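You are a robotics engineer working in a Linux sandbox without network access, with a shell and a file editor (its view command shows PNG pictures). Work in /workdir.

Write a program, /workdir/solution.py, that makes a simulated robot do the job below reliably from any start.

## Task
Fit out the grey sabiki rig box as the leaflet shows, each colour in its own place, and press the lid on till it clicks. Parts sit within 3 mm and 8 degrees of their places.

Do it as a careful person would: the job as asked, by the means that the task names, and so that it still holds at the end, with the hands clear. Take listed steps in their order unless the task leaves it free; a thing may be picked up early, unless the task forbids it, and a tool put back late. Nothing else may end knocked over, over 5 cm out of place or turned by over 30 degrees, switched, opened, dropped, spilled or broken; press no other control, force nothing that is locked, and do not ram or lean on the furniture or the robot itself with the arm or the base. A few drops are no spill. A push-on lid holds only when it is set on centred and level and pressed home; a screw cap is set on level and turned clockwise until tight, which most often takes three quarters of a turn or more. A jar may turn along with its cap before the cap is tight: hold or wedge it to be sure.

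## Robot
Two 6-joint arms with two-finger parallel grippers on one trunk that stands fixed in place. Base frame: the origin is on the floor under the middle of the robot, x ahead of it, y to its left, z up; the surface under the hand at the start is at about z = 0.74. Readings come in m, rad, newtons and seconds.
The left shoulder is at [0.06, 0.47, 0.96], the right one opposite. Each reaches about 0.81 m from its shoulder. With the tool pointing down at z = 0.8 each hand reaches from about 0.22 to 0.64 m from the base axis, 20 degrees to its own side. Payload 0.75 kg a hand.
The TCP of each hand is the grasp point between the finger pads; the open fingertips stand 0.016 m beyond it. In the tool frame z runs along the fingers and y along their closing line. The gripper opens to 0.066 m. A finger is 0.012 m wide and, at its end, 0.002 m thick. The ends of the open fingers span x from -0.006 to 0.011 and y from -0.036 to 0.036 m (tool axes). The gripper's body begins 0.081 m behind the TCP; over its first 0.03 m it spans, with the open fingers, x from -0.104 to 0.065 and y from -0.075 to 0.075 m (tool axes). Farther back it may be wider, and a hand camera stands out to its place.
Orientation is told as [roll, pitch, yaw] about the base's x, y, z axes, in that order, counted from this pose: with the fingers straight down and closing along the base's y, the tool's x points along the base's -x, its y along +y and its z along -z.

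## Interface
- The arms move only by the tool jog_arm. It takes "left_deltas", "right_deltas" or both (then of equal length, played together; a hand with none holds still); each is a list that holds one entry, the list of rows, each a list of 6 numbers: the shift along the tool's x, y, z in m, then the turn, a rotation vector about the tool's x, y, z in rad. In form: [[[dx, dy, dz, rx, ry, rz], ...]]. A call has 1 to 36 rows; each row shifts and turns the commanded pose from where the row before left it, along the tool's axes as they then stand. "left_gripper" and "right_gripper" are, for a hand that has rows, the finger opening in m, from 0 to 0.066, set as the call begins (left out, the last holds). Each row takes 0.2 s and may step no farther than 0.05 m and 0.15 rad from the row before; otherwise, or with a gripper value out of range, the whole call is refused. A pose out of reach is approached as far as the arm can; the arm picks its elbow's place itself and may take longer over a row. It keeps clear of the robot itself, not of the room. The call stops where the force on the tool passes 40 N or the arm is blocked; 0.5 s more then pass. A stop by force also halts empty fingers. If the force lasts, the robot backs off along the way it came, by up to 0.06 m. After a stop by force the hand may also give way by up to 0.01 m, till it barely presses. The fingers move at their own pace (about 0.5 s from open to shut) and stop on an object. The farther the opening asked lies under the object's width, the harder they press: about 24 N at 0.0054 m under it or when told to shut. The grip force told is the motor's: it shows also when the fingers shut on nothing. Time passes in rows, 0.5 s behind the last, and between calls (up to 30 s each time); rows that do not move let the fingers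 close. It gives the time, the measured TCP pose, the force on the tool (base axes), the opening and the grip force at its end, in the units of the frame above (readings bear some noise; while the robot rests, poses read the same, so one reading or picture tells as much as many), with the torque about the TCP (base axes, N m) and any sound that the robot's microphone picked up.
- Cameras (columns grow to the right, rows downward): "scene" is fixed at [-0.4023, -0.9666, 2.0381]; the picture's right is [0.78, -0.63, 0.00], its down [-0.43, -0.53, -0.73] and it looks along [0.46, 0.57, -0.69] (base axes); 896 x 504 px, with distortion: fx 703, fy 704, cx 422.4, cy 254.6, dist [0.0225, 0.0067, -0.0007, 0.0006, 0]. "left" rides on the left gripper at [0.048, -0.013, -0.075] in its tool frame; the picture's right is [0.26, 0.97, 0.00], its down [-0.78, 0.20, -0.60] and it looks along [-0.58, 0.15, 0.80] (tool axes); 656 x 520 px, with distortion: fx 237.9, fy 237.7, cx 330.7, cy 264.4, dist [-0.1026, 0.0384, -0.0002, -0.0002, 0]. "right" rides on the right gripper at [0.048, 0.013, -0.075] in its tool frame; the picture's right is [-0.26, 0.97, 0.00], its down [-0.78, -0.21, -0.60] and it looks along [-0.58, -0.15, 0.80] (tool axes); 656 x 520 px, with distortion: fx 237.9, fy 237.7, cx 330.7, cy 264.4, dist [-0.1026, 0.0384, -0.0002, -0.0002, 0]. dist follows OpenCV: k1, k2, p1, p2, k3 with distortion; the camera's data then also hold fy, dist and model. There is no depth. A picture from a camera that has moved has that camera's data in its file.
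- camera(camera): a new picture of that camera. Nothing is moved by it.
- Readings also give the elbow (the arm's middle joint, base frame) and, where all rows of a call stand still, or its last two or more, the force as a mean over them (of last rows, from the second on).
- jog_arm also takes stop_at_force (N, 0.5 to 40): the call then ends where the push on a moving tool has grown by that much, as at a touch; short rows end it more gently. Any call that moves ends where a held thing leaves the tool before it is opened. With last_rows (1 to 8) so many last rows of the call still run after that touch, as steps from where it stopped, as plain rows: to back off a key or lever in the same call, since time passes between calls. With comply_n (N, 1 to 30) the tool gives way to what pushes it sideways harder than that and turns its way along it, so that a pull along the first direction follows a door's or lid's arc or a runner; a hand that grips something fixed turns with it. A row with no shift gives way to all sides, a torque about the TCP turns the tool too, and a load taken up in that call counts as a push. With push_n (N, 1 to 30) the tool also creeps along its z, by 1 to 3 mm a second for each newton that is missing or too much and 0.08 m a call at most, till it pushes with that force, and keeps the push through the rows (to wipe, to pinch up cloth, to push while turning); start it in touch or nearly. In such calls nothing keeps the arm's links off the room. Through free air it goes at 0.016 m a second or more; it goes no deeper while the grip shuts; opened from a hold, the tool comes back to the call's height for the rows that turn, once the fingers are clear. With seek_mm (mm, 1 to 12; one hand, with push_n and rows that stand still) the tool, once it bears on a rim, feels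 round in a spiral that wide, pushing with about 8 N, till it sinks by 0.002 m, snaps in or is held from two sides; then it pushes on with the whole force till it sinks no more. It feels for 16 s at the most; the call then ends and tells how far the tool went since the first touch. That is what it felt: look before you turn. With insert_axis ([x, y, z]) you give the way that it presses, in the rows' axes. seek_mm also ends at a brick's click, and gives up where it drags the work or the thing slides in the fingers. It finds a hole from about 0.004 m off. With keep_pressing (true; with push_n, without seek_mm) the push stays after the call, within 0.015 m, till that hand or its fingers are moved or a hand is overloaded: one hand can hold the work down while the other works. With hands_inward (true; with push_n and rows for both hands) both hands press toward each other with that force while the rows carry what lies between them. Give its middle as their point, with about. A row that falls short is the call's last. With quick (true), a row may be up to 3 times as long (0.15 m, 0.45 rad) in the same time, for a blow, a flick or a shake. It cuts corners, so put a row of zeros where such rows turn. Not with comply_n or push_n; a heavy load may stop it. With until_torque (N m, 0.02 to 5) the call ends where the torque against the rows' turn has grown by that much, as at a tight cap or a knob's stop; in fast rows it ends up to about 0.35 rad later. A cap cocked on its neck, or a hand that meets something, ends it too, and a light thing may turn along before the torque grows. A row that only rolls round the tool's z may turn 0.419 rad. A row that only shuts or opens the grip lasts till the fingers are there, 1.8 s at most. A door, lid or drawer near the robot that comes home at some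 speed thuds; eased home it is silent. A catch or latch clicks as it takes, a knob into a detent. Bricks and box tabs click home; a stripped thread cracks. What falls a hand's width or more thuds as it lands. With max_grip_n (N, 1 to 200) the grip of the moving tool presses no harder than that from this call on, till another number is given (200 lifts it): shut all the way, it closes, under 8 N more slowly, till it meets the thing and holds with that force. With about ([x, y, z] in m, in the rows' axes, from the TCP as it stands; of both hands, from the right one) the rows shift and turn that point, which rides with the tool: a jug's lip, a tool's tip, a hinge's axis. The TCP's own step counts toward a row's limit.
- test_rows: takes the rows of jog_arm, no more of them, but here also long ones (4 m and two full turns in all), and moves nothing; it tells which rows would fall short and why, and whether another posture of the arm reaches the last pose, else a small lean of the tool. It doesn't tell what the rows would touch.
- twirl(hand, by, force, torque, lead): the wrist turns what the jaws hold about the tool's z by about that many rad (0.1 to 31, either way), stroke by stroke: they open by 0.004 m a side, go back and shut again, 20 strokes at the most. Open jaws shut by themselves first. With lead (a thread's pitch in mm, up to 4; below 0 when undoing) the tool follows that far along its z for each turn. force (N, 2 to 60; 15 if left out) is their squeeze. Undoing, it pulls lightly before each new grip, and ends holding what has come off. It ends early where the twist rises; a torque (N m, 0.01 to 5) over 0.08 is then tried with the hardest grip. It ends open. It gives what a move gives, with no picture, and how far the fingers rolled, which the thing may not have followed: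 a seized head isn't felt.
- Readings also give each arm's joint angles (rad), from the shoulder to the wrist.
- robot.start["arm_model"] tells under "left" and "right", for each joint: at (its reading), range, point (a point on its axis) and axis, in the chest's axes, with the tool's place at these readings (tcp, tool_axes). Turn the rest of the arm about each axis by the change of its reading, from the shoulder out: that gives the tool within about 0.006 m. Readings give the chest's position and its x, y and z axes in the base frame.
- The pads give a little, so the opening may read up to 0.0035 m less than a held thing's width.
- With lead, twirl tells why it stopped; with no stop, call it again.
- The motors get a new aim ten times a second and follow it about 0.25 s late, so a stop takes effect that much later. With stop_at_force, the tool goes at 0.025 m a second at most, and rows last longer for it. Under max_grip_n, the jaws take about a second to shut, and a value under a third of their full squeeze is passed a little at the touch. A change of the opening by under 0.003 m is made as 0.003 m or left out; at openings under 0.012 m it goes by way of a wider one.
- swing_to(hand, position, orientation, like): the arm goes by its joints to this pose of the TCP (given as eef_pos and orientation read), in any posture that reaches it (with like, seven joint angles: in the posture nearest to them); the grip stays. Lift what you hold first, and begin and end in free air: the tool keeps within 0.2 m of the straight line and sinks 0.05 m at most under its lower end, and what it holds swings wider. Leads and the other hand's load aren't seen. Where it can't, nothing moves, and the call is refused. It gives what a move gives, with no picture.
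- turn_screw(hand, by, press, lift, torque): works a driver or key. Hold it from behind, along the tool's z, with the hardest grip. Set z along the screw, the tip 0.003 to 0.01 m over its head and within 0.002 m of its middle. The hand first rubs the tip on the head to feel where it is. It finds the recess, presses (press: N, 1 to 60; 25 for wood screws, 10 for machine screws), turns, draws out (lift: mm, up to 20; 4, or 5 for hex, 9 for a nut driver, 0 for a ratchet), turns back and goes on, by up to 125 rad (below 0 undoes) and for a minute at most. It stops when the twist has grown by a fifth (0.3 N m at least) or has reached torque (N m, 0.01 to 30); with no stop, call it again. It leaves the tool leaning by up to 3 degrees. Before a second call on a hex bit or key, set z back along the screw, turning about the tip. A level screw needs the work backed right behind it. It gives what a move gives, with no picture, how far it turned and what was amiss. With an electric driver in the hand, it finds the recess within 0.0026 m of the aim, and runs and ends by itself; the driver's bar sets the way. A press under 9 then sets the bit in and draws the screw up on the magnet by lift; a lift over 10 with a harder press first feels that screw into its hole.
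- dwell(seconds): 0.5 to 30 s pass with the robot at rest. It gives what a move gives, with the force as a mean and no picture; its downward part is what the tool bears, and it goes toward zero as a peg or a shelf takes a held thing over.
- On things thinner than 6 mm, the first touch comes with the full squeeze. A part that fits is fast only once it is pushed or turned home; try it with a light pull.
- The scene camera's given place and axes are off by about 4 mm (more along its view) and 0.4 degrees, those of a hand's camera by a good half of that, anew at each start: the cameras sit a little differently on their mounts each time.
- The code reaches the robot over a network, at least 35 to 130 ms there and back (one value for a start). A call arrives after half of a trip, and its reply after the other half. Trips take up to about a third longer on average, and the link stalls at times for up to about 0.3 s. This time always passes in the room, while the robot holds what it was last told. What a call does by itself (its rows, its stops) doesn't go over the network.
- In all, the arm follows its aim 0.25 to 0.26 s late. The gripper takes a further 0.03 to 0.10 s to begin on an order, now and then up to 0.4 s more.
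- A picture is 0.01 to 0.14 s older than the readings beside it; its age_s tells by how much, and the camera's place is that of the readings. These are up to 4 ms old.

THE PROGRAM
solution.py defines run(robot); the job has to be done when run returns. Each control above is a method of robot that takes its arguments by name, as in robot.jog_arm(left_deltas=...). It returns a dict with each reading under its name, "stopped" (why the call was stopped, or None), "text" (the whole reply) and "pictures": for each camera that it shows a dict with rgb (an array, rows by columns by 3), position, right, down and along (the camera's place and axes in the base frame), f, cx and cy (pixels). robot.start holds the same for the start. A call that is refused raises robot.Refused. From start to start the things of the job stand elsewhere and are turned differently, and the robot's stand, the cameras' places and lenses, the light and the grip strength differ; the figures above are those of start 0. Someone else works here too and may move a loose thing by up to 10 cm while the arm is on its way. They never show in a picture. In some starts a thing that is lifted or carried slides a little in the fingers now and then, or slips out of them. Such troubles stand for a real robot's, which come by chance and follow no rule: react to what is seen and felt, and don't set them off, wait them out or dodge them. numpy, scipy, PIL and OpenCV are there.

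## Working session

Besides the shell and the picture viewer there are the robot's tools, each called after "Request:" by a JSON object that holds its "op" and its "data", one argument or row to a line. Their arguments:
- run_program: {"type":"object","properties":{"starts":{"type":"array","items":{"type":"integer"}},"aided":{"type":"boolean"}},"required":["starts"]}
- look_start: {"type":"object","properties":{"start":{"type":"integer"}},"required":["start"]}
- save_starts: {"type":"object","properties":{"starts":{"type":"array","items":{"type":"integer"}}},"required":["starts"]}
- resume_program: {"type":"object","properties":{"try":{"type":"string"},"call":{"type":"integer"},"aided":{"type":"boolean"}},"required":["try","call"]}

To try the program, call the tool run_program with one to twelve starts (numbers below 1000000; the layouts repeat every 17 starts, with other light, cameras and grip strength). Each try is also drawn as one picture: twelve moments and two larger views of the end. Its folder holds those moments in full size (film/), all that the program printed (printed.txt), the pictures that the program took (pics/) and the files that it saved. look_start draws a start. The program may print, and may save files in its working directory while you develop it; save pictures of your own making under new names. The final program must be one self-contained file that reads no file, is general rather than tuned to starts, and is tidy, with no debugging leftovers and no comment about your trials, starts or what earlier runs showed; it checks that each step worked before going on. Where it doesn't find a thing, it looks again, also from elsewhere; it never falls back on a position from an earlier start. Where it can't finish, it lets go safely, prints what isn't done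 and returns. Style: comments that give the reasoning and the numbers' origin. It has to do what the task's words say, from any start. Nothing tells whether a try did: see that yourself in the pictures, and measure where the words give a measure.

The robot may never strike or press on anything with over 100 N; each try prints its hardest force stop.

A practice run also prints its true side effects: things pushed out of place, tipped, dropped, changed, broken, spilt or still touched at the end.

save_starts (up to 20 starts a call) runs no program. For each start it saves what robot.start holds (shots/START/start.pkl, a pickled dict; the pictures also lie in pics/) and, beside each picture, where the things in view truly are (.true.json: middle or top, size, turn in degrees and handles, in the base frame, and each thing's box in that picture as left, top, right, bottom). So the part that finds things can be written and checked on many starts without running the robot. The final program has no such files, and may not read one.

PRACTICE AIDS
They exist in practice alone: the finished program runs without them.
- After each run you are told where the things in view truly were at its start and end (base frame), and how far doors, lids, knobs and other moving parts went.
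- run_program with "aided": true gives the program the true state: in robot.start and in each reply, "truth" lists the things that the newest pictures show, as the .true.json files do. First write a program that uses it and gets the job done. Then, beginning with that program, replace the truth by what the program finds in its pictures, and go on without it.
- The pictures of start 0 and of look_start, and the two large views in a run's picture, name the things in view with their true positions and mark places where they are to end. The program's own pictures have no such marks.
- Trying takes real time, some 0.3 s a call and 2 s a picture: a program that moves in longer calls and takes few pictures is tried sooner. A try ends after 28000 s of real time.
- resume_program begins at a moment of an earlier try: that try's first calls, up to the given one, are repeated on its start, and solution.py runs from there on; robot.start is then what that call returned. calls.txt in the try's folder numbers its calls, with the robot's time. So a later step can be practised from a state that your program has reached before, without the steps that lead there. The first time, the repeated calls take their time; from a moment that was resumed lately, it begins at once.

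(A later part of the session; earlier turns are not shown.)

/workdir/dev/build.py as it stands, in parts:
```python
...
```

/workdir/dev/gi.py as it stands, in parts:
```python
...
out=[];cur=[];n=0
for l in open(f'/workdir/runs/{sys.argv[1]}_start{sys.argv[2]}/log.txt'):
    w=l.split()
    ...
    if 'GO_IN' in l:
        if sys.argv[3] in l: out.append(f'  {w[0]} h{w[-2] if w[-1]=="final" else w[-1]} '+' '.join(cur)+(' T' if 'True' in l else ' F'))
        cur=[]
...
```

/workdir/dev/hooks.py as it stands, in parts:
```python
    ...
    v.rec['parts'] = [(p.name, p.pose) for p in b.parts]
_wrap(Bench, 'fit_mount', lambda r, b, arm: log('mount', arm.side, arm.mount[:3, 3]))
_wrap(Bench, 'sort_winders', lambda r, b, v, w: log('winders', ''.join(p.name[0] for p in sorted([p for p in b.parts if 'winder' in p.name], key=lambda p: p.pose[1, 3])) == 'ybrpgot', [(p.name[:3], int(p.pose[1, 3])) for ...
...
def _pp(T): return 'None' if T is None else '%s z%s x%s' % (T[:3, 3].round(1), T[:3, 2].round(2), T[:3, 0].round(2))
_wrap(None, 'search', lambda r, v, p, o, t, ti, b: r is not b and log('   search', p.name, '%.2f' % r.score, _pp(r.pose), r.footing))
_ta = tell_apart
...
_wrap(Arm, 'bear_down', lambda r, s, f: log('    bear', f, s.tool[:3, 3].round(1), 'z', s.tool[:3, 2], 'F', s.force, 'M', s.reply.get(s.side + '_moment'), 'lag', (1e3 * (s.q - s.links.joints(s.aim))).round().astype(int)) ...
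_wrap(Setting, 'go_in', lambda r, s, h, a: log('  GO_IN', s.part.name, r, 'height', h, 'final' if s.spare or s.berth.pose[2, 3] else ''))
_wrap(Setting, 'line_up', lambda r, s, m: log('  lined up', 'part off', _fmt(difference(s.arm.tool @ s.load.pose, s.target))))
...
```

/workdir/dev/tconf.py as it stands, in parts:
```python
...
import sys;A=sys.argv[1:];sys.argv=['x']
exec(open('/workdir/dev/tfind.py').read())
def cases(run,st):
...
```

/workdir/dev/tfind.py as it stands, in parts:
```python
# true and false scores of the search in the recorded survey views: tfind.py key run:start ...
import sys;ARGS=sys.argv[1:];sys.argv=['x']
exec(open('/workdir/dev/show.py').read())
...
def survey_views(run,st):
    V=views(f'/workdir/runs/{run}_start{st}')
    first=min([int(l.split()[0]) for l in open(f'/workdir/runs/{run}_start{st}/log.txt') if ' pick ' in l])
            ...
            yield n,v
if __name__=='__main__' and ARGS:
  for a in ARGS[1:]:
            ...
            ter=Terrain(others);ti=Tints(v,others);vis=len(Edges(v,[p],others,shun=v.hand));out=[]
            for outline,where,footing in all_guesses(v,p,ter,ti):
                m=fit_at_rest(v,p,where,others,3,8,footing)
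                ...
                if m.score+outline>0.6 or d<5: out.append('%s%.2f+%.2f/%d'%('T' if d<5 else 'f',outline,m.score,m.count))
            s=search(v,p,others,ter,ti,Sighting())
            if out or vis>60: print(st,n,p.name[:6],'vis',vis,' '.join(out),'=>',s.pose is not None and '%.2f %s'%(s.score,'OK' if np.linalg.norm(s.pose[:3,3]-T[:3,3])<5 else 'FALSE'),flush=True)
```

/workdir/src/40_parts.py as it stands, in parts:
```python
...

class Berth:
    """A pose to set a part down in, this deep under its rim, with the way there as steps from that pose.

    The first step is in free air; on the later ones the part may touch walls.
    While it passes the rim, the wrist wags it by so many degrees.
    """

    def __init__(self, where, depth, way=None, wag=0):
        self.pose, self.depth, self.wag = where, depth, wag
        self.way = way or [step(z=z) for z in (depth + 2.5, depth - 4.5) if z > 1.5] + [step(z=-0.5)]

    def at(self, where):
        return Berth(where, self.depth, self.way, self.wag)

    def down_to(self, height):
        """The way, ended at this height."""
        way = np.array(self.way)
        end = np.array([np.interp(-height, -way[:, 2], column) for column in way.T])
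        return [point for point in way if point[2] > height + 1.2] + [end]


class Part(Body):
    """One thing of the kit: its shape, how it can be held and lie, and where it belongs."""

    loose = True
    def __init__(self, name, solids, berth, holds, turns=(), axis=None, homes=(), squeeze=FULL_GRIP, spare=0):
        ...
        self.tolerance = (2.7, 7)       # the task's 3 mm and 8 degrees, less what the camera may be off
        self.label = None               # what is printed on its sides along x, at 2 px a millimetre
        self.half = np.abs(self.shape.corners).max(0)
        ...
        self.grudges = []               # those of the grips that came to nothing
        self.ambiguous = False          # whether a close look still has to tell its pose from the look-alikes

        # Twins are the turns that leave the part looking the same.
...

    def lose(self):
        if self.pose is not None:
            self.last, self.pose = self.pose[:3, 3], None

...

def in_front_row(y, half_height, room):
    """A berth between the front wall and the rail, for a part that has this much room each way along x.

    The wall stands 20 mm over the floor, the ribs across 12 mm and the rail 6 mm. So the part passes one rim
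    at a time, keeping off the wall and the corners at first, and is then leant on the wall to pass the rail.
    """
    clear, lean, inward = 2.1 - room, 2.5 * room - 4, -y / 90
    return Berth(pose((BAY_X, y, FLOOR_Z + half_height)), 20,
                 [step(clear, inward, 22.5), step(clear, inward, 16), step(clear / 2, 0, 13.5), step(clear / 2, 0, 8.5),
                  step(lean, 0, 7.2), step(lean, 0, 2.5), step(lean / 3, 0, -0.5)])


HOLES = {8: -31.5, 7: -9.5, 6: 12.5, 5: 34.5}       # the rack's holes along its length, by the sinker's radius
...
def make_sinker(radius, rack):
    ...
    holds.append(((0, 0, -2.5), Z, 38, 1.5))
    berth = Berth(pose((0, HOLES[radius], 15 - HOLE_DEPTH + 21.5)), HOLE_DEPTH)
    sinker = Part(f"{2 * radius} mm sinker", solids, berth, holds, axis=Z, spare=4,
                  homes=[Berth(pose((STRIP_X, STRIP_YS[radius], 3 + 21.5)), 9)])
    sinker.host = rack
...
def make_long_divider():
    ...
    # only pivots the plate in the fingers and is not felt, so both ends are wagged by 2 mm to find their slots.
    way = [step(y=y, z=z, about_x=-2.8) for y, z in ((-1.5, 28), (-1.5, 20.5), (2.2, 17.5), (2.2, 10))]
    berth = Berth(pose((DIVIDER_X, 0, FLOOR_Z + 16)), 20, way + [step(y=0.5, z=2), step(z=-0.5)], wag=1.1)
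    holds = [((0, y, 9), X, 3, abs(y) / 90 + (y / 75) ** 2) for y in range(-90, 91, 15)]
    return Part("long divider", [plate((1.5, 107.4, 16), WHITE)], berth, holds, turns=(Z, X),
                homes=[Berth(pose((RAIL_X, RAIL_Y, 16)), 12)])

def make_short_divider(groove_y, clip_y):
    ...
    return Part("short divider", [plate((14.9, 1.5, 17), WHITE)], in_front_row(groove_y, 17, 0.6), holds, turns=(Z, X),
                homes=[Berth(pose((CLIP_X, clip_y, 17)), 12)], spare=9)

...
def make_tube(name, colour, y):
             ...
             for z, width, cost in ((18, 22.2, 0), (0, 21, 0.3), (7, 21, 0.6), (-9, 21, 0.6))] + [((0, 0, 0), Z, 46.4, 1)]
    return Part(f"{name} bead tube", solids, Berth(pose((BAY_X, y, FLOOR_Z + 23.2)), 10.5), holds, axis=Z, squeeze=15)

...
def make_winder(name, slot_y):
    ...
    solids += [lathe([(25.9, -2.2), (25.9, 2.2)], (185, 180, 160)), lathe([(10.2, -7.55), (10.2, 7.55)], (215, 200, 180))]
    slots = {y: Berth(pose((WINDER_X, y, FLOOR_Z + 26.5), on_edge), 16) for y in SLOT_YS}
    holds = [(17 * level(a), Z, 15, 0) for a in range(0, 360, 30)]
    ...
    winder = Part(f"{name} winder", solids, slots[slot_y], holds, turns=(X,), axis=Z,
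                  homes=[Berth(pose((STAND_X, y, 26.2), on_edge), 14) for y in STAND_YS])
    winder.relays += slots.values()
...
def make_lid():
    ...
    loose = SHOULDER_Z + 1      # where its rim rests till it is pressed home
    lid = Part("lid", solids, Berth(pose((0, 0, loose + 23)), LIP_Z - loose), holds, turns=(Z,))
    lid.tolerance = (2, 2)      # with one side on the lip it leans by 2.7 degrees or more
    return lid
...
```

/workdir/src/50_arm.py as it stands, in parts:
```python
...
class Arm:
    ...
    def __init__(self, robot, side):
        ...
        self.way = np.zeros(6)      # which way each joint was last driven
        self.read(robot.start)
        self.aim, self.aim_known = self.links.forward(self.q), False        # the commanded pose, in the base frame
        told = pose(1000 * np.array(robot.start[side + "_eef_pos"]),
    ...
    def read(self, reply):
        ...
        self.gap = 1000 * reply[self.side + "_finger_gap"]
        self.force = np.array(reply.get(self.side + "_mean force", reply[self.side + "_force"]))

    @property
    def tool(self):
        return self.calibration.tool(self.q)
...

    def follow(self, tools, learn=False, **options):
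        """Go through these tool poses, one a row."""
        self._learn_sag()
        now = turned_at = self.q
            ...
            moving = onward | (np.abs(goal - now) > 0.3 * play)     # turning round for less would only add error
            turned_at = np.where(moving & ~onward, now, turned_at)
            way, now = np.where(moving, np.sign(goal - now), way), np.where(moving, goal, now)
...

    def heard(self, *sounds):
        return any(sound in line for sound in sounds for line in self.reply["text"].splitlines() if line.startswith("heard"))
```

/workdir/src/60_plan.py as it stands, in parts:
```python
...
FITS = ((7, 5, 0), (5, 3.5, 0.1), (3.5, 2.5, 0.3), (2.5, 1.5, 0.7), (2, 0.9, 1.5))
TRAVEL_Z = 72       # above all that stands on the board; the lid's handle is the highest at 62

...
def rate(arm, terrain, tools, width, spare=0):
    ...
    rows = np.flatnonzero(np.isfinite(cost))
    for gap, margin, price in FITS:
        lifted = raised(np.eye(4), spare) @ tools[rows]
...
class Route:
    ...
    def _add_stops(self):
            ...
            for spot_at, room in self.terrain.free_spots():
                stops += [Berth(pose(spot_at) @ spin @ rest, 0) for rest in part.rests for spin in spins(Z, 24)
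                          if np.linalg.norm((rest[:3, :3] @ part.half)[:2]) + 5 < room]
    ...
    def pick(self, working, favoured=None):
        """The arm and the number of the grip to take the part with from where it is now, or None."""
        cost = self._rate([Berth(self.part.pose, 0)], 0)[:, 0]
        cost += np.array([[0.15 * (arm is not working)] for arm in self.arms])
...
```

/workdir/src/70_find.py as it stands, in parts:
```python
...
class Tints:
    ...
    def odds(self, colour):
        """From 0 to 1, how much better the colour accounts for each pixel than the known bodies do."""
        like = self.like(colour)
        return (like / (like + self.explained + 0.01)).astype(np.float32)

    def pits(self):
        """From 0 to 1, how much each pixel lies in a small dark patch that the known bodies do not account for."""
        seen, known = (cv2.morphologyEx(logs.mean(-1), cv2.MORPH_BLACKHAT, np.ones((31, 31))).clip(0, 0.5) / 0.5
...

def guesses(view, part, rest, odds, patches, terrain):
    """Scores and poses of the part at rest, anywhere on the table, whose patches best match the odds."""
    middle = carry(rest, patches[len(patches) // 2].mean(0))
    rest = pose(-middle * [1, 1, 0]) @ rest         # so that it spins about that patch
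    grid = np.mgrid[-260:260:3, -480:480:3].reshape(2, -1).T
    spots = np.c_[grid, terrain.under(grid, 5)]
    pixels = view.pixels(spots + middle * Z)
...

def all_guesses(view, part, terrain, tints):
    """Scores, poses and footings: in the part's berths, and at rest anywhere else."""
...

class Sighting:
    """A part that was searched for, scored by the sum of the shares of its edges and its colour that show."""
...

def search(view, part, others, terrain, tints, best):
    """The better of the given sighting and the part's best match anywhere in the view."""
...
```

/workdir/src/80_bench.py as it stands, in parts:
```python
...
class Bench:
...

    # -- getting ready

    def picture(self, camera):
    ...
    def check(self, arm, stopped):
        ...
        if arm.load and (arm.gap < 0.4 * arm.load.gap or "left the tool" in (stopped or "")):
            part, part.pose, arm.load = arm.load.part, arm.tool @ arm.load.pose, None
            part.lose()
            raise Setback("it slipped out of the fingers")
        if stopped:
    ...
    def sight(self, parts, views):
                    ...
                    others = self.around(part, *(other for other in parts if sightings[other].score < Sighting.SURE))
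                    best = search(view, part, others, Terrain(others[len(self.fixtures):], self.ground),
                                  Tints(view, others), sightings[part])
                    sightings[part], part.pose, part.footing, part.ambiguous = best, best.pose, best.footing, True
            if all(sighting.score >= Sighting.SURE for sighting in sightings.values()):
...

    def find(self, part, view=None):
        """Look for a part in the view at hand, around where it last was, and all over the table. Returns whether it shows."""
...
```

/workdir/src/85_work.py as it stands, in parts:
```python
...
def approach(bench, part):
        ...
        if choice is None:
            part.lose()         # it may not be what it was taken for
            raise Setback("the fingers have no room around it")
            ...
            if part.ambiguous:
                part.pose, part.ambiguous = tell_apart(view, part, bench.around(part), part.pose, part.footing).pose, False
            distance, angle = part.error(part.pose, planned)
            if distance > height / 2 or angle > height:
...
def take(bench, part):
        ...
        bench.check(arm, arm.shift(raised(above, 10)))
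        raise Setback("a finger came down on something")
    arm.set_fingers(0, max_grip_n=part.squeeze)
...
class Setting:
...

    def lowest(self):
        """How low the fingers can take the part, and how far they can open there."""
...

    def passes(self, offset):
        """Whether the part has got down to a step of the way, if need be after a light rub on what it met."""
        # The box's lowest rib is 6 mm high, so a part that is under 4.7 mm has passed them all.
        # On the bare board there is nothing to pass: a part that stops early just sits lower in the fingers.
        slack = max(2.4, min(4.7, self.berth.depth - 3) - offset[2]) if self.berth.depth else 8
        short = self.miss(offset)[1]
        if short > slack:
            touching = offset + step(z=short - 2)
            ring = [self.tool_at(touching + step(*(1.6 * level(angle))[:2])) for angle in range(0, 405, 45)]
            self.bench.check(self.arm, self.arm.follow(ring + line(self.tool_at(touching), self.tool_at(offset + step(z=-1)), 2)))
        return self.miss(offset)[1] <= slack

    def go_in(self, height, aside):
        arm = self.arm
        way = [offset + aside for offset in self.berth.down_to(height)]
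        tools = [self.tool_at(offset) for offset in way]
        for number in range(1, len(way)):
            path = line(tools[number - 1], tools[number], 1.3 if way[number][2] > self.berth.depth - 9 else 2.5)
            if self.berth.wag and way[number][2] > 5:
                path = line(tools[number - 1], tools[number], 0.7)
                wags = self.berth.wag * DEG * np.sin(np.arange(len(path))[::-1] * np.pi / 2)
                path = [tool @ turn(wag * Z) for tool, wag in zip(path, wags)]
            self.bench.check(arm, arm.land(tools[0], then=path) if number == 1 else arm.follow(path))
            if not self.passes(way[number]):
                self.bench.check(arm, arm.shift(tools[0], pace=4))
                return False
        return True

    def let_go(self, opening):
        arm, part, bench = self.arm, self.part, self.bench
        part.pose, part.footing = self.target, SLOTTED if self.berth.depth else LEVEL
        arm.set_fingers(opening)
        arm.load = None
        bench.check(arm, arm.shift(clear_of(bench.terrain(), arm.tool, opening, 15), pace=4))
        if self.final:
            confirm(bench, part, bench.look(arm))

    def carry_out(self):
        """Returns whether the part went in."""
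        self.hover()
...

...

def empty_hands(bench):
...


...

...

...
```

View /workdir/tmp/a.png

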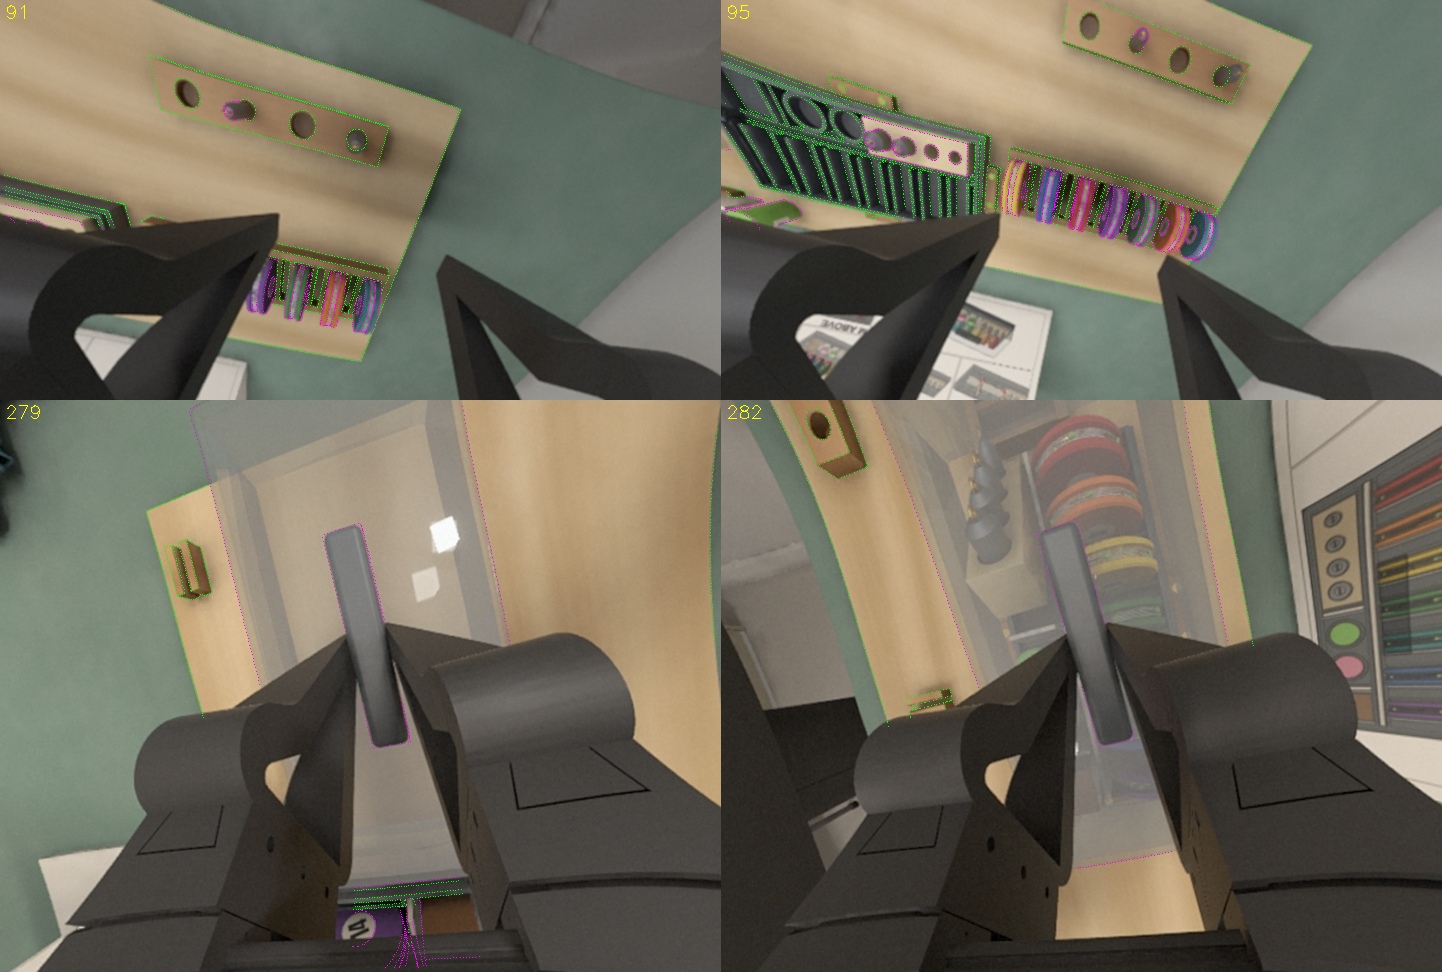

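```bash
cd /workdir && cp -r src tmp/src_016 && cat > tmp/p2.py <<'EOF'
exec(open('/workdir/dev/ed.py').read())
# ---- berths with rims
between(P,'class Berth:','class Part(','''class Berth:
    """A pose to set a part down in, the heights of the rims that it has to pass, and the way there as steps from that pose.

    The first step is in free air; on the later ones the part may touch walls.
    While it passes the rims, the wrist wags it by so many degrees.
    """

    def __init__(self, where, rims=(), way=None, wag=0):
        self.pose, self.rims, self.wag = where, rims, wag
        self.depth = max(rims, default=0)
        self.way = way or [step(z=z) for z in (self.depth + 2.5, self.depth - 4.5) if z > 1.5] + [step(z=-0.5)]

    def at(self, where):
        return Berth(where, self.rims, self.way, self.wag)

    def ceiling(self, height):
        """How high a part that was sent to this height may stay by friction and still have passed the rims above."""
        if not self.rims:
            return 8        # on the bare board, a part that stops early just sits lower in the fingers
        rim = min([rim for rim in self.rims if rim > height] + [6] * int(height < 0))      # at the end, the box's lowest rib
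        return max(0.8 * rim, rim - 1.3)


''')
between(P,'def in_front_row','HOLES = ','''def in_front_row(y, half_height, room):
    """A berth between the front wall and the rail, for a part that has this much room each way along x.

    The wall stands 20 mm over the floor, the ribs across 12 mm and the rail 6 mm. So the part passes one rim
    at a time, keeping off the wall and the corners at first, and is then leant on the wall to pass the rail.
    """
    clear, lean, inward = 2.1 - room, 2 * room - 3.2, -y / 90
    return Berth(pose((BAY_X, y, FLOOR_Z + half_height)), (20, 12, 6),
                 [step(clear, inward, 22.5), step(clear, inward, 15.5), step(lean, 0, 7), step(lean, 0, -0.5)])


''')
sub(P,'21.5)), HOLE_DEPTH)','21.5)), [HOLE_DEPTH])')
sub(P,'3 + 21.5)), 9)','3 + 21.5)), [9])')
sub(P,'''((-1.5, 28), (-1.5, 20.5), (2.2, 17.5), (2.2, 10))]
    berth = Berth(pose((DIVIDER_X, 0, FLOOR_Z + 16)), 20, way + [step(y=0.5, z=2), step(z=-0.5)], wag=1.1)''','''((-0.9, 28), (-0.9, 20.5), (2.2, 17.5), (2.2, 10))]
    # Tipped like that, the ends pass the 20 mm wall while the middle is 5 mm higher and 5 mm lower.
    berth = Berth(pose((DIVIDER_X, 0, FLOOR_Z + 16)), (25, 15), way + [step(y=0.5, z=2), step(z=-0.5)], wag=1.1)''')
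sub(P,'RAIL_Y, 16)), 12)','RAIL_Y, 16)), [12])')
sub(P,'clip_y, 17)), 12)], spare=9)','clip_y, 17)), [12])], spare=3)')
sub(P,'23.2)), 10.5)','23.2)), [10.5])')
sub(P,'on_edge), 16)','on_edge), [16])')
sub(P,'on_edge), 14)','on_edge), [14])')
sub(P,'''    lid = Part("lid", solids, Berth(pose((0, 0, loose + 23)), LIP_Z - loose), holds, turns=(Z,))
''','''    rims = LIP_Z - loose, (LIP_Z - loose) / 2       # with just one end on the lip, its middle is half as high
    lid = Part("lid", solids, Berth(pose((0, 0, loose + 23)), rims), holds, turns=(Z,))
    lid.snaps = True
''')
sub(P,'''        self.ambiguous = False          # whether a close look still has to tell its pose from the look-alikes
''','''        self.mirages = []               # spots where it seemed to be but could not be taken
        self.ambiguous = False          # whether a close look still has to tell which way it lies
''')
sub(P,'''        self.label = None ''','''        self.snaps = False              # whether it clicks home
        self.label = None ''')
sub(P,'''    def lose(self):
        if self.pose is not None:
''','''    def lose(self, mirage=False):
        if self.pose is not None:
            self.mirages += [self.pose[:3, 3]] * mirage
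''')
sub(L,'Berth(pose(spot_at) @ spin @ rest, 0)','Berth(pose(spot_at) @ spin @ rest)')
sub(L,'Berth(self.part.pose, 0)','Berth(self.part.pose)')
sub(L,'''TRAVEL_Z = 72''','''SNUG = (0.5, 0, 1.6)    # enough to let go: the neighbours that the fingers then nudge all have a millimetre of play
TRAVEL_Z = 72''')
sub(L,'in FITS:','in FITS + (SNUG,) * bool(spare):')
# ---- arm
sub(A,'''        self.read(robot.start)
''','''        self.clicked = False        # whether a click was heard since this was last reset
        self.read(robot.start)
''')
sub(A,'''        self.force = np.array(reply.get(self.side + "_mean force", reply[self.side + "_force"]))
''','''        self.force = np.array(reply.get(self.side + "_mean force", reply[self.side + "_force"]))
        sounds = [line for line in reply.get("text", "").splitlines() if line.startswith("heard")]
        self.clicked |= any("snap" in sound or "click" in sound for sound in sounds)
''')
between(A,'\n    def heard(',None,'')
sub(A,'''    def follow(self, tools, learn=False, **options):
        """Go through these tool poses, one a row."""
''','''    def follow(self, tools, learn=False, sinking=False, **options):
        """Go through these tool poses, one a row. Sinking, the shoulder never turns back, which would jerk the hand up."""
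''')
sub(A,'''            turned_at = np.where(''','''            moving[1] &= not sinking or goal[1] > now[1]
            turned_at = np.where(''')
# ---- finding
sub(F,'''        like = self.like(colour)
        return (like / (like + self.explained + 0.01)).astype(np.float32)
''','''        like = self.like(colour)
        # In the grey box, a darker or lighter grey may be mere light and shade.
        kin = (unit(self.known) @ unit(np.array(colour, float)) > 0.998) & (max(colour) < 150)
        return (like / (like + np.maximum(self.explained, like * kin) + 0.01)).astype(np.float32)
''')
sub(F,'''def guesses(view, part, rest, odds, patches, terrain):
    """Scores and poses of the part at rest, anywhere on the table, whose patches best match the odds."""''','''def guesses(view, part, rest, odds, patches, terrain, grid):
    """Scores and poses of the part at rest, at any point of the grid, whose patches best match the odds."""''')
sub(F,'''    grid = np.mgrid[-260:260:3, -480:480:3].reshape(2, -1).T
''','')
between(F,'def all_guesses','class Sighting','''def all_guesses(view, part, terrain, tints, hunch):
    """Scores, poses and footings: in the part's berths and at rest anywhere else, or only at and around a hunch."""
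    rests = []
    for rest in part.rests:
        if not any(np.abs((np.abs(rest[2, :3]) - np.abs(other[2, :3])) @ part.half) < 2 for other in rests):
            rests.append(rest)
    berths = [berth.pose for berth in part.relays] + [part.place] * (part.host is None or part.host.pose is not None)
    berths = [(where, SLOTTED) for where in berths if terrain.under(where[:3, 3], 0) < where[2, 3] + 12 * (part.host is not None)]
    grid = np.mgrid[-260:260:3, -480:480:3].reshape(2, -1).T
    if hunch:
        berths = [(hunch.pose, hunch.footing)]
        grid = grid[np.linalg.norm(grid - hunch.pose[:2, 3], axis=1) < 15 + part.shape.radius]
    for colour, patches in part.keys:
        odds = tints.pits() if colour is None else tints.odds(colour)
        for where, footing in berths:
            score = patch_scores(view, odds, patches, where[None])[0]
            # An upright white plate takes on the colour of what is around it, so its edges have to do.
            if hunch or score > 0.1 or score and np.array_equal(colour, WHITE):
                yield max(score, 0.1), where, footing
        for rest in rests:
            for score, where in guesses(view, part, rest, odds, patches, terrain, grid):
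                yield score, where, LEVEL if where[2, 3] - rest[2, 3] < 1 else PERCHED


''')
between(F,'def search(',None,'''def search(view, part, others, terrain, best, hunch=None):
    """The better of the given sighting and the part's best match in the view."""
    for outline, where, footing in all_guesses(view, part, terrain, Tints(view, others), hunch):
        match = fit_at_rest(view, part, where, others, 3, 8, footing)
        if match.score > part.least_score - 0.15 and match.score + outline > best.score - 0.3:
            match = tell_apart(view, part, others, match.pose, footing)
            # The few edges of a part that would be mostly hidden are easily matched by chance.
            bare = len(Edges(view, [Body(part.shape, match.pose)], [])) + 1
            score = match.score + outline - max(0.6 - match.count / bare, 0)
            score -= 0.25 * sum(np.linalg.norm(match.pose[:3, 3] - spot_at) < 10 for spot_at in part.mirages)
            if match.score > part.least_score and match.count >= (12 if footing == SLOTTED else 20) and score > best.score:
                best = Sighting(match.pose, footing, score)
        if best.score > Sighting.SURE + 0.2 and not hunch:
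            break
    return best
''')
sub(B,'''                    best = search(view, part, others, Terrain(others[len(self.fixtures):], self.ground),
                                  Tints(view, others), sightings[part])
''','''                    best = search(view, part, others, Terrain(others[len(self.fixtures):], self.ground), sightings[part])
''')
sub(B,'''    def find(self, part, view=None):''','''    def reconsider(self, view, part):
        """From afar, a part that stands may look like one that lies. So a close view is searched afresh."""
        hunch = Sighting(part.pose, part.footing, 0)
        best = search(view, part, self.around(part), self.terrain(part), hunch, hunch)
        part.pose, part.footing = best.pose, best.footing
        part.ambiguous = abs(best.pose[2, 3] - hunch.pose[2, 3]) > 3

    def find(self, part, view=None):''')
sub(B,'''            part, part.pose, arm.load = arm.load.part, arm.tool @ arm.load.pose, None
            part.lose()
''','''            part, here, arm.load = arm.load.part, arm.tool @ arm.load.pose, None
            part.ambiguous = True
            if np.linalg.norm((here - part.pose)[:2, 3]) > 10:      # else it has most likely fallen back where it was
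                part.pose = here
                part.lose()
''')
sub(B,'''    # -- getting ready
''','''    def clicked(self, part):
        return part.snaps and any(arm.clicked for arm in self.arms)

    # -- getting ready
''')
# ---- work
sub(W,'part.lose()         # it may not be what it was taken for','part.lose(mirage=True)')
sub(W,'''                part.pose, part.ambiguous = tell_apart(view, part, bench.around(part), part.pose, part.footing).pose, False
''','''                bench.reconsider(view, part)
''')
sub(W,'''        raise Setback("a finger came down on something")''','''        part.ambiguous = True
        raise Setback("a finger came down on something")''')
sub(W,'''        part.lose()
        raise Setback(f"the fingers shut''','''        part.lose(mirage=gap < 0.6)
        raise Setback(f"the fingers shut''')
between(W,'    def lowest(self):','def confirm(','''    def passes(self, offset):
        """Whether the part has got down to a step of the way, if need be after a light rub on what it met."""
        def height():
            return offset[2] + self.miss(offset)[1]

        ceiling = np.inf if self.bench.clicked(self.part) else self.berth.ceiling(offset[2])
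        if height() > ceiling:
            touching = offset + step(z=height() - offset[2] - 2)
            ring = [self.tool_at(touching + step(*(1.6 * level(angle))[:2])) for angle in range(0, 405, 45)]
            down = line(self.tool_at(touching), self.tool_at(offset + step(z=-2.5)), 2)
            self.bench.check(self.arm, self.arm.follow(ring + down, sinking=True))
        return height() <= ceiling or self.bench.clicked(self.part)

    def go_in(self, aside):
        arm = self.arm
        way = [offset + aside for offset in self.berth.way]
        tools = [self.tool_at(offset) for offset in way]
        for number in range(1, len(way)):
            path = line(tools[number - 1], tools[number], 1.3 if way[number][2] > min(self.berth.rims, default=0) - 9 else 2.5)
            if self.berth.wag and way[number][2] > 5:
                path = line(tools[number - 1], tools[number], 0.7)
                wags = self.berth.wag * DEG * np.sin(np.arange(len(path))[::-1] * np.pi / 2)
                path = [tool @ turn(wag * Z) for tool, wag in zip(path, wags)]
            self.bench.check(arm, arm.land(tools[0], then=path) if number == 1 else arm.follow(path, sinking=True))
            if not self.passes(way[number]):
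                self.bench.check(arm, arm.shift(tools[0], pace=4))
                return False
        return True

    def let_go(self):
        arm, part, bench = self.arm, self.part, self.bench
        opening = rate(arm, self.route.terrain, self.tool_at(step())[None], self.load.width, self.spare)[1][0]
        opening = max(opening, opening_for(self.load.width, 1.5))
        part.pose, part.footing = self.target, SLOTTED if self.berth.depth else LEVEL
        arm.set_fingers(opening)
        arm.load = None
        bench.check(arm, arm.shift(clear_of(bench.terrain(), arm.tool, opening, 15), pace=4))
        if self.final and not bench.clicked(part):
            confirm(bench, part, bench.look(arm))

    def carry_out(self):
        """Returns whether the part went in."""
        self.hover()
        for number, aside in enumerate(GROPING):
            if number or self.berth.wag:
                self.line_up(self.LIKELY if number else self.UNLIKELY)
            if self.go_in(aside):
                self.let_go()
                return True
        return False


''')
sub(W,'''        if in_place(part) or setbacks > 3 or part.host is not None and not in_place(part.host):
            break
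''','''        if in_place(part) or bench.clicked(part) or setbacks > 4:
            break
''')
sub(W,'''            setbacks += 1
    return in_place(part)
''','''            setbacks += 1 + (part.pose is None and part.last is lost_at)      # a vain search of the whole table counts double
    return in_place(part) or bench.clicked(part)
''')
sub(W,'''        try:
            empty_hands(bench)
            route, arm = take''','''        lost_at = part.last
        try:
            empty_hands(bench)
            route, arm = take''')
between(W,'def press_home','def run(','''def press_home(bench, lid, y):
    """Press on the lid's handle, harder and harder till it clicks. Returns whether the lid is felt to be seated."""
    arm, touching = pressing_pose(bench, carry(lid.place, (0, y, lid.half[2])))
    bench.travel(arm, raised(touching, 15), 0)
    bench.look(arm)
    bench.check(arm, arm.land(raised(touching, -2)))
    seated = True
    # The robot stops a push at 40 N, but only a moment later: the last step gets to about 45 N.
    for force in (10, 15, 20, 25, 30, 34, 37, 50):
        if bench.clicked(lid) or arm.bear_down(force):
            break
        # A seated lid's handle is felt up to 2 mm high; one with a side on the lip, 5 mm.
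        sideways, height = arm.miss(touching, TIPS)
        seated = force > 10 or height < 3.5
        if sideways > 12 or not seated:
            break
    bench.check(arm, arm.shift(raised(touching, 25), pace=4))
    return seated


def review(bench, contents):
    """Look over the box from three sides, since a later part may have dragged an earlier one up."""
    views = list(filter(None, (bench.look_at((-35, y), 125) for y in (75, 0, -75))))
    for part in contents:
        if views and in_place(part):
            match = fit_in_stereo(views, part, bench.around(part), resting(part, 1, 2, SLOTTED))
            if match.count > 60 and match.score < 0.15:
                part.lose()


def do_job(bench):
    """Returns the names of what is not done."""
    bench.get_ready()
    bench.survey()
    *contents, lid = bench.parts
    for _ in range(4):
        for number, part in enumerate(contents):
            if not fit(bench, part):
                return [part.name for part in bench.parts[number:] if not in_place(part)]
        review(bench, contents)
        if not all(map(in_place, contents)):
            continue
        for arm in bench.arms:
            arm.clicked = False
        if fit(bench, lid):
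            # In the middle, and if need be toward each end.
            seated = all(bench.clicked(lid) or press_home(bench, lid, y) for y in (0, 25, -25))
            if bench.clicked(lid):
                return []
            if seated:      # it may hold without having been heard, and would then lift the box
                return ["the lid's click"]
            take(bench, lid)
        empty_hands(bench)      # off with the lid, for another look at what is under it
    return [part.name for part in bench.parts if not in_place(part)]


''')
sub(H,"lambda r, v, p, o, t, ti, b: r is not b and log('   search',","lambda r, v, p, o, t, b, h=None: r is not b and log('   search' + ' again' * bool(h),")
sub(H,"lambda r, s, h, a: log('  GO_IN', s.part.name, r, 'height', h, 'final' if s.spare or s.berth.pose[2, 3] else '')","lambda r, s, a: log('  GO_IN', s.part.name, r, 'height', 0, 'final' if s.final else 'relay')")
sub(H,"_wrap(Bench, 'fit_mount'","""_rv = review
def review(b, c):
    _FB.clear(); _rv(b, c); log('   review', *_FB)
_wrap(Bench, 'fit_mount'""")
sub('/workdir/dev/tfind.py','all_guesses(v,p,ter,ti)','all_guesses(v,p,ter,ti,None)')
sub('/workdir/dev/tfind.py','ter,ti,Sighting())','ter,Sighting())')
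sub('/workdir/dev/gi.py',"h{w[-2] if w[-1]==\"final\" else w[-1]}","{w[-1][0]}")
EOF
python3 tmp/p2.py && python3 dev/build.py dev && cat > tmp/t7.py <<'EOF'
# second opinion on recorded first close looks
import sys;ARGS=sys.argv[1:];sys.argv=['x']
exec(open('/workdir/dev/tfind.py').read().replace("ARGS=sys.argv[1:];","").replace("if __name__=='__main__' and ARGS","if 0"))
import time,re
for a in ARGS:
    run,st=a.split(':');st=int(st);d=f'/workdir/runs/{run}_start{st}';V=views(d);seen=set()
    for l in open(d+'/log.txt'):
        m=re.match(r' *(\d+) +\S+ +see (sinker rack|snap carton|\w+ bead tube|lid) True',l)
        if not m or m[2] in seen: continue
        seen.add(m[2]);v=make(V[int(m[1])]);p=[p for p in v.parts if p.name==m[2]][0];T=true_pose(p,st)
        others=v.fix+[q for q in v.parts if q is not p and q.pose is not None];t0=time.time()
        h=Sighting(p.pose,LEVEL,0);s=search(v,p,others,Terrain(others),h,h)
        print(st,m[2][:5],'was %.0f/%.0f'%p.error(p.pose,T),'now %.0f/%.0f'%p.error(s.pose,T),'%.2f'%s.score,'%.0fs'%(time.time()-t0),end=' | ',flush=True)
    print()
EOF
(python3 tmp/t7.py 016:114 016:111 016:112 016:113 016:115 016:119 > tmp/o1.txt 2>&1 &  python3 tmp/t7.py 016:120 016:122 016:123 016:133 016:134 016:135 > tmp/o2.txt 2>&1; wait); cat tmp/o1.txt tmp/o2.txt
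```

```text
2294 lines
114 sinke was 0/1 now 0/1 1.53 5s | 114 snap  was 14/120 now 1/1 1.35 2s | 114 pink  was 1/1 now 0/1 1.39 1s | 114 green was 0/1 now 1/1 1.32 1s | 114 lid was 1/0 now 1/1 1.10 2s | 
111 sinke was 0/1 now 0/1 1.55 5s | 111 snap  was 1/0 now 1/0 1.06 1s | 111 pink  was 0/0 now 0/1 1.37 1s | 111 green was 0/0 now 0/0 1.23 1s | 111 lid was 0/0 now 1/0 1.23 1s | 
112 sinke was 0/1 now 0/1 1.42 5s | 112 snap  was 0/1 now 0/1 1.21 1s | 112 pink  was 1/1 now 1/1 1.48 1s | 112 green was 1/0 now 1/1 1.30 1s | 112 lid was 0/1 now 0/1 0.86 1s | 
113 sinke was 1/1 now 1/1 1.48 6s | 113 snap  was 0/1 now 0/1 1.11 1s | 113 pink  was 0/0 now 0/1 1.33 1s | 113 green was 0/1 now 1/0 1.15 1s | 113 lid was 1/0 now 1/0 0.95 2s | 
115 sinke was 0/0 now 0/0 1.58 6s | 115 snap  was 0/0 now 0/0 1.60 1s | 115 pink  was 1/0 now 1/1 1.53 1s | 115 green was 0/0 now 0/0 1.18 1s | 115 lid was 1/0 now 0/0 0.98 1s | 
119 sinke was 1/1 now 1/2 1.49 3s | 119 snap  was 1/90 now 1/90 1.26 1s | 119 pink  was 0/0 now 0/0 1.26 1s | 119 green was 0/0 now 0/1 1.31 1s | 
120 sinke was 0/0 now 0/1 1.54 4s | 120 snap  was 1/0 now 1/0 1.34 1s | 120 pink  was 0/0 now 0/0 1.60 1s | 120 green was 1/0 now 1/0 1.07 1s | 120 lid was 1/1 now 1/1 1.00 1s | 
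122 sinke was 0/1 now 0/0 1.49 4s | 122 snap  was 0/1 now 0/1 1.26 1s | 122 pink  was 1/0 now 1/1 1.35 1s | 122 green was 1/179 now 1/0 1.43 1s | 122 lid was 0/0 now 1/0 1.00 1s | 
123 sinke was 0/1 now 0/1 1.53 3s | 123 snap  was 0/1 now 0/1 1.25 1s | 123 pink  was 1/180 now 1/179 1.43 1s | 123 green was 1/0 now 1/0 1.25 1s | 123 lid was 0/0 now 0/0 1.01 1s | 
133 sinke was 0/0 now 0/1 1.53 4s | 133 snap  was 1/0 now 0/0 1.40 1s | 133 pink  was 1/1 now 1/1 1.46 1s | 133 green was 0/0 now 0/0 1.08 1s | 133 lid was 1/1 now 1/1 1.27 1s | 
134 sinke was 0/1 now 0/1 1.56 5s | 134 snap  was 0/0 now 0/1 1.44 1s | 134 pink  was 0/0 now 0/0 1.53 1s | 134 green was 1/1 now 1/0 0.95 1s | 134 lid was 0/0 now 0/0 0.82 1s | 
135 sinke was 0/0 now 0/0 1.56 5s | 135 snap  was 0/1 now 0/1 1.60 1s | 135 pink  was 0/0 now 0/1 1.43 1s | 135 green was 1/0 now 1/0 1.43 1s | 135 lid was 0/0 now 1/0 1.14 1s | 
```

```bash
cd /workdir && wc -l src/*.py && cat dev/build.py && ls runs | tail -20
```

```text
   196 src/10_geom.py
   275 src/20_vision.py
    62 src/30_kit.py
   279 src/40_parts.py
   310 src/50_arm.py
   230 src/60_plan.py
   185 src/70_find.py
   253 src/80_bench.py
   364 src/85_work.py
  2154 total
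import sys,glob,pickle
src=''.join(open(f).read().rstrip('\n')+'\n\n\n' for f in sorted(glob.glob('/workdir/src/*.py'))).rstrip('\n')+'\n'
if len(sys.argv)>1:
    S={tuple(pickle.load(open(f'/workdir/shots/{i}/start.pkl','rb'))['left_eef_pos']):i for i in range(17)}
    src+=f'\n_STARTS={S!r}\n'+open('/workdir/dev/hooks.py').read()
    for f in sys.argv[2:]: src+='\n'+open(f).read()
open('/workdir/solution.py','w').write(src);compile(src,'solution.py','exec');print(len(src.split('\n')),'lines')
013_start117
013_start118
014_start1
015_start105
015_start106
015_start110
015_start117
015_start15
016_start111
016_start112
016_start113
016_start114
016_start115
016_start119
016_start120
016_start122
016_start123
016_start133
016_start134
016_start135
```

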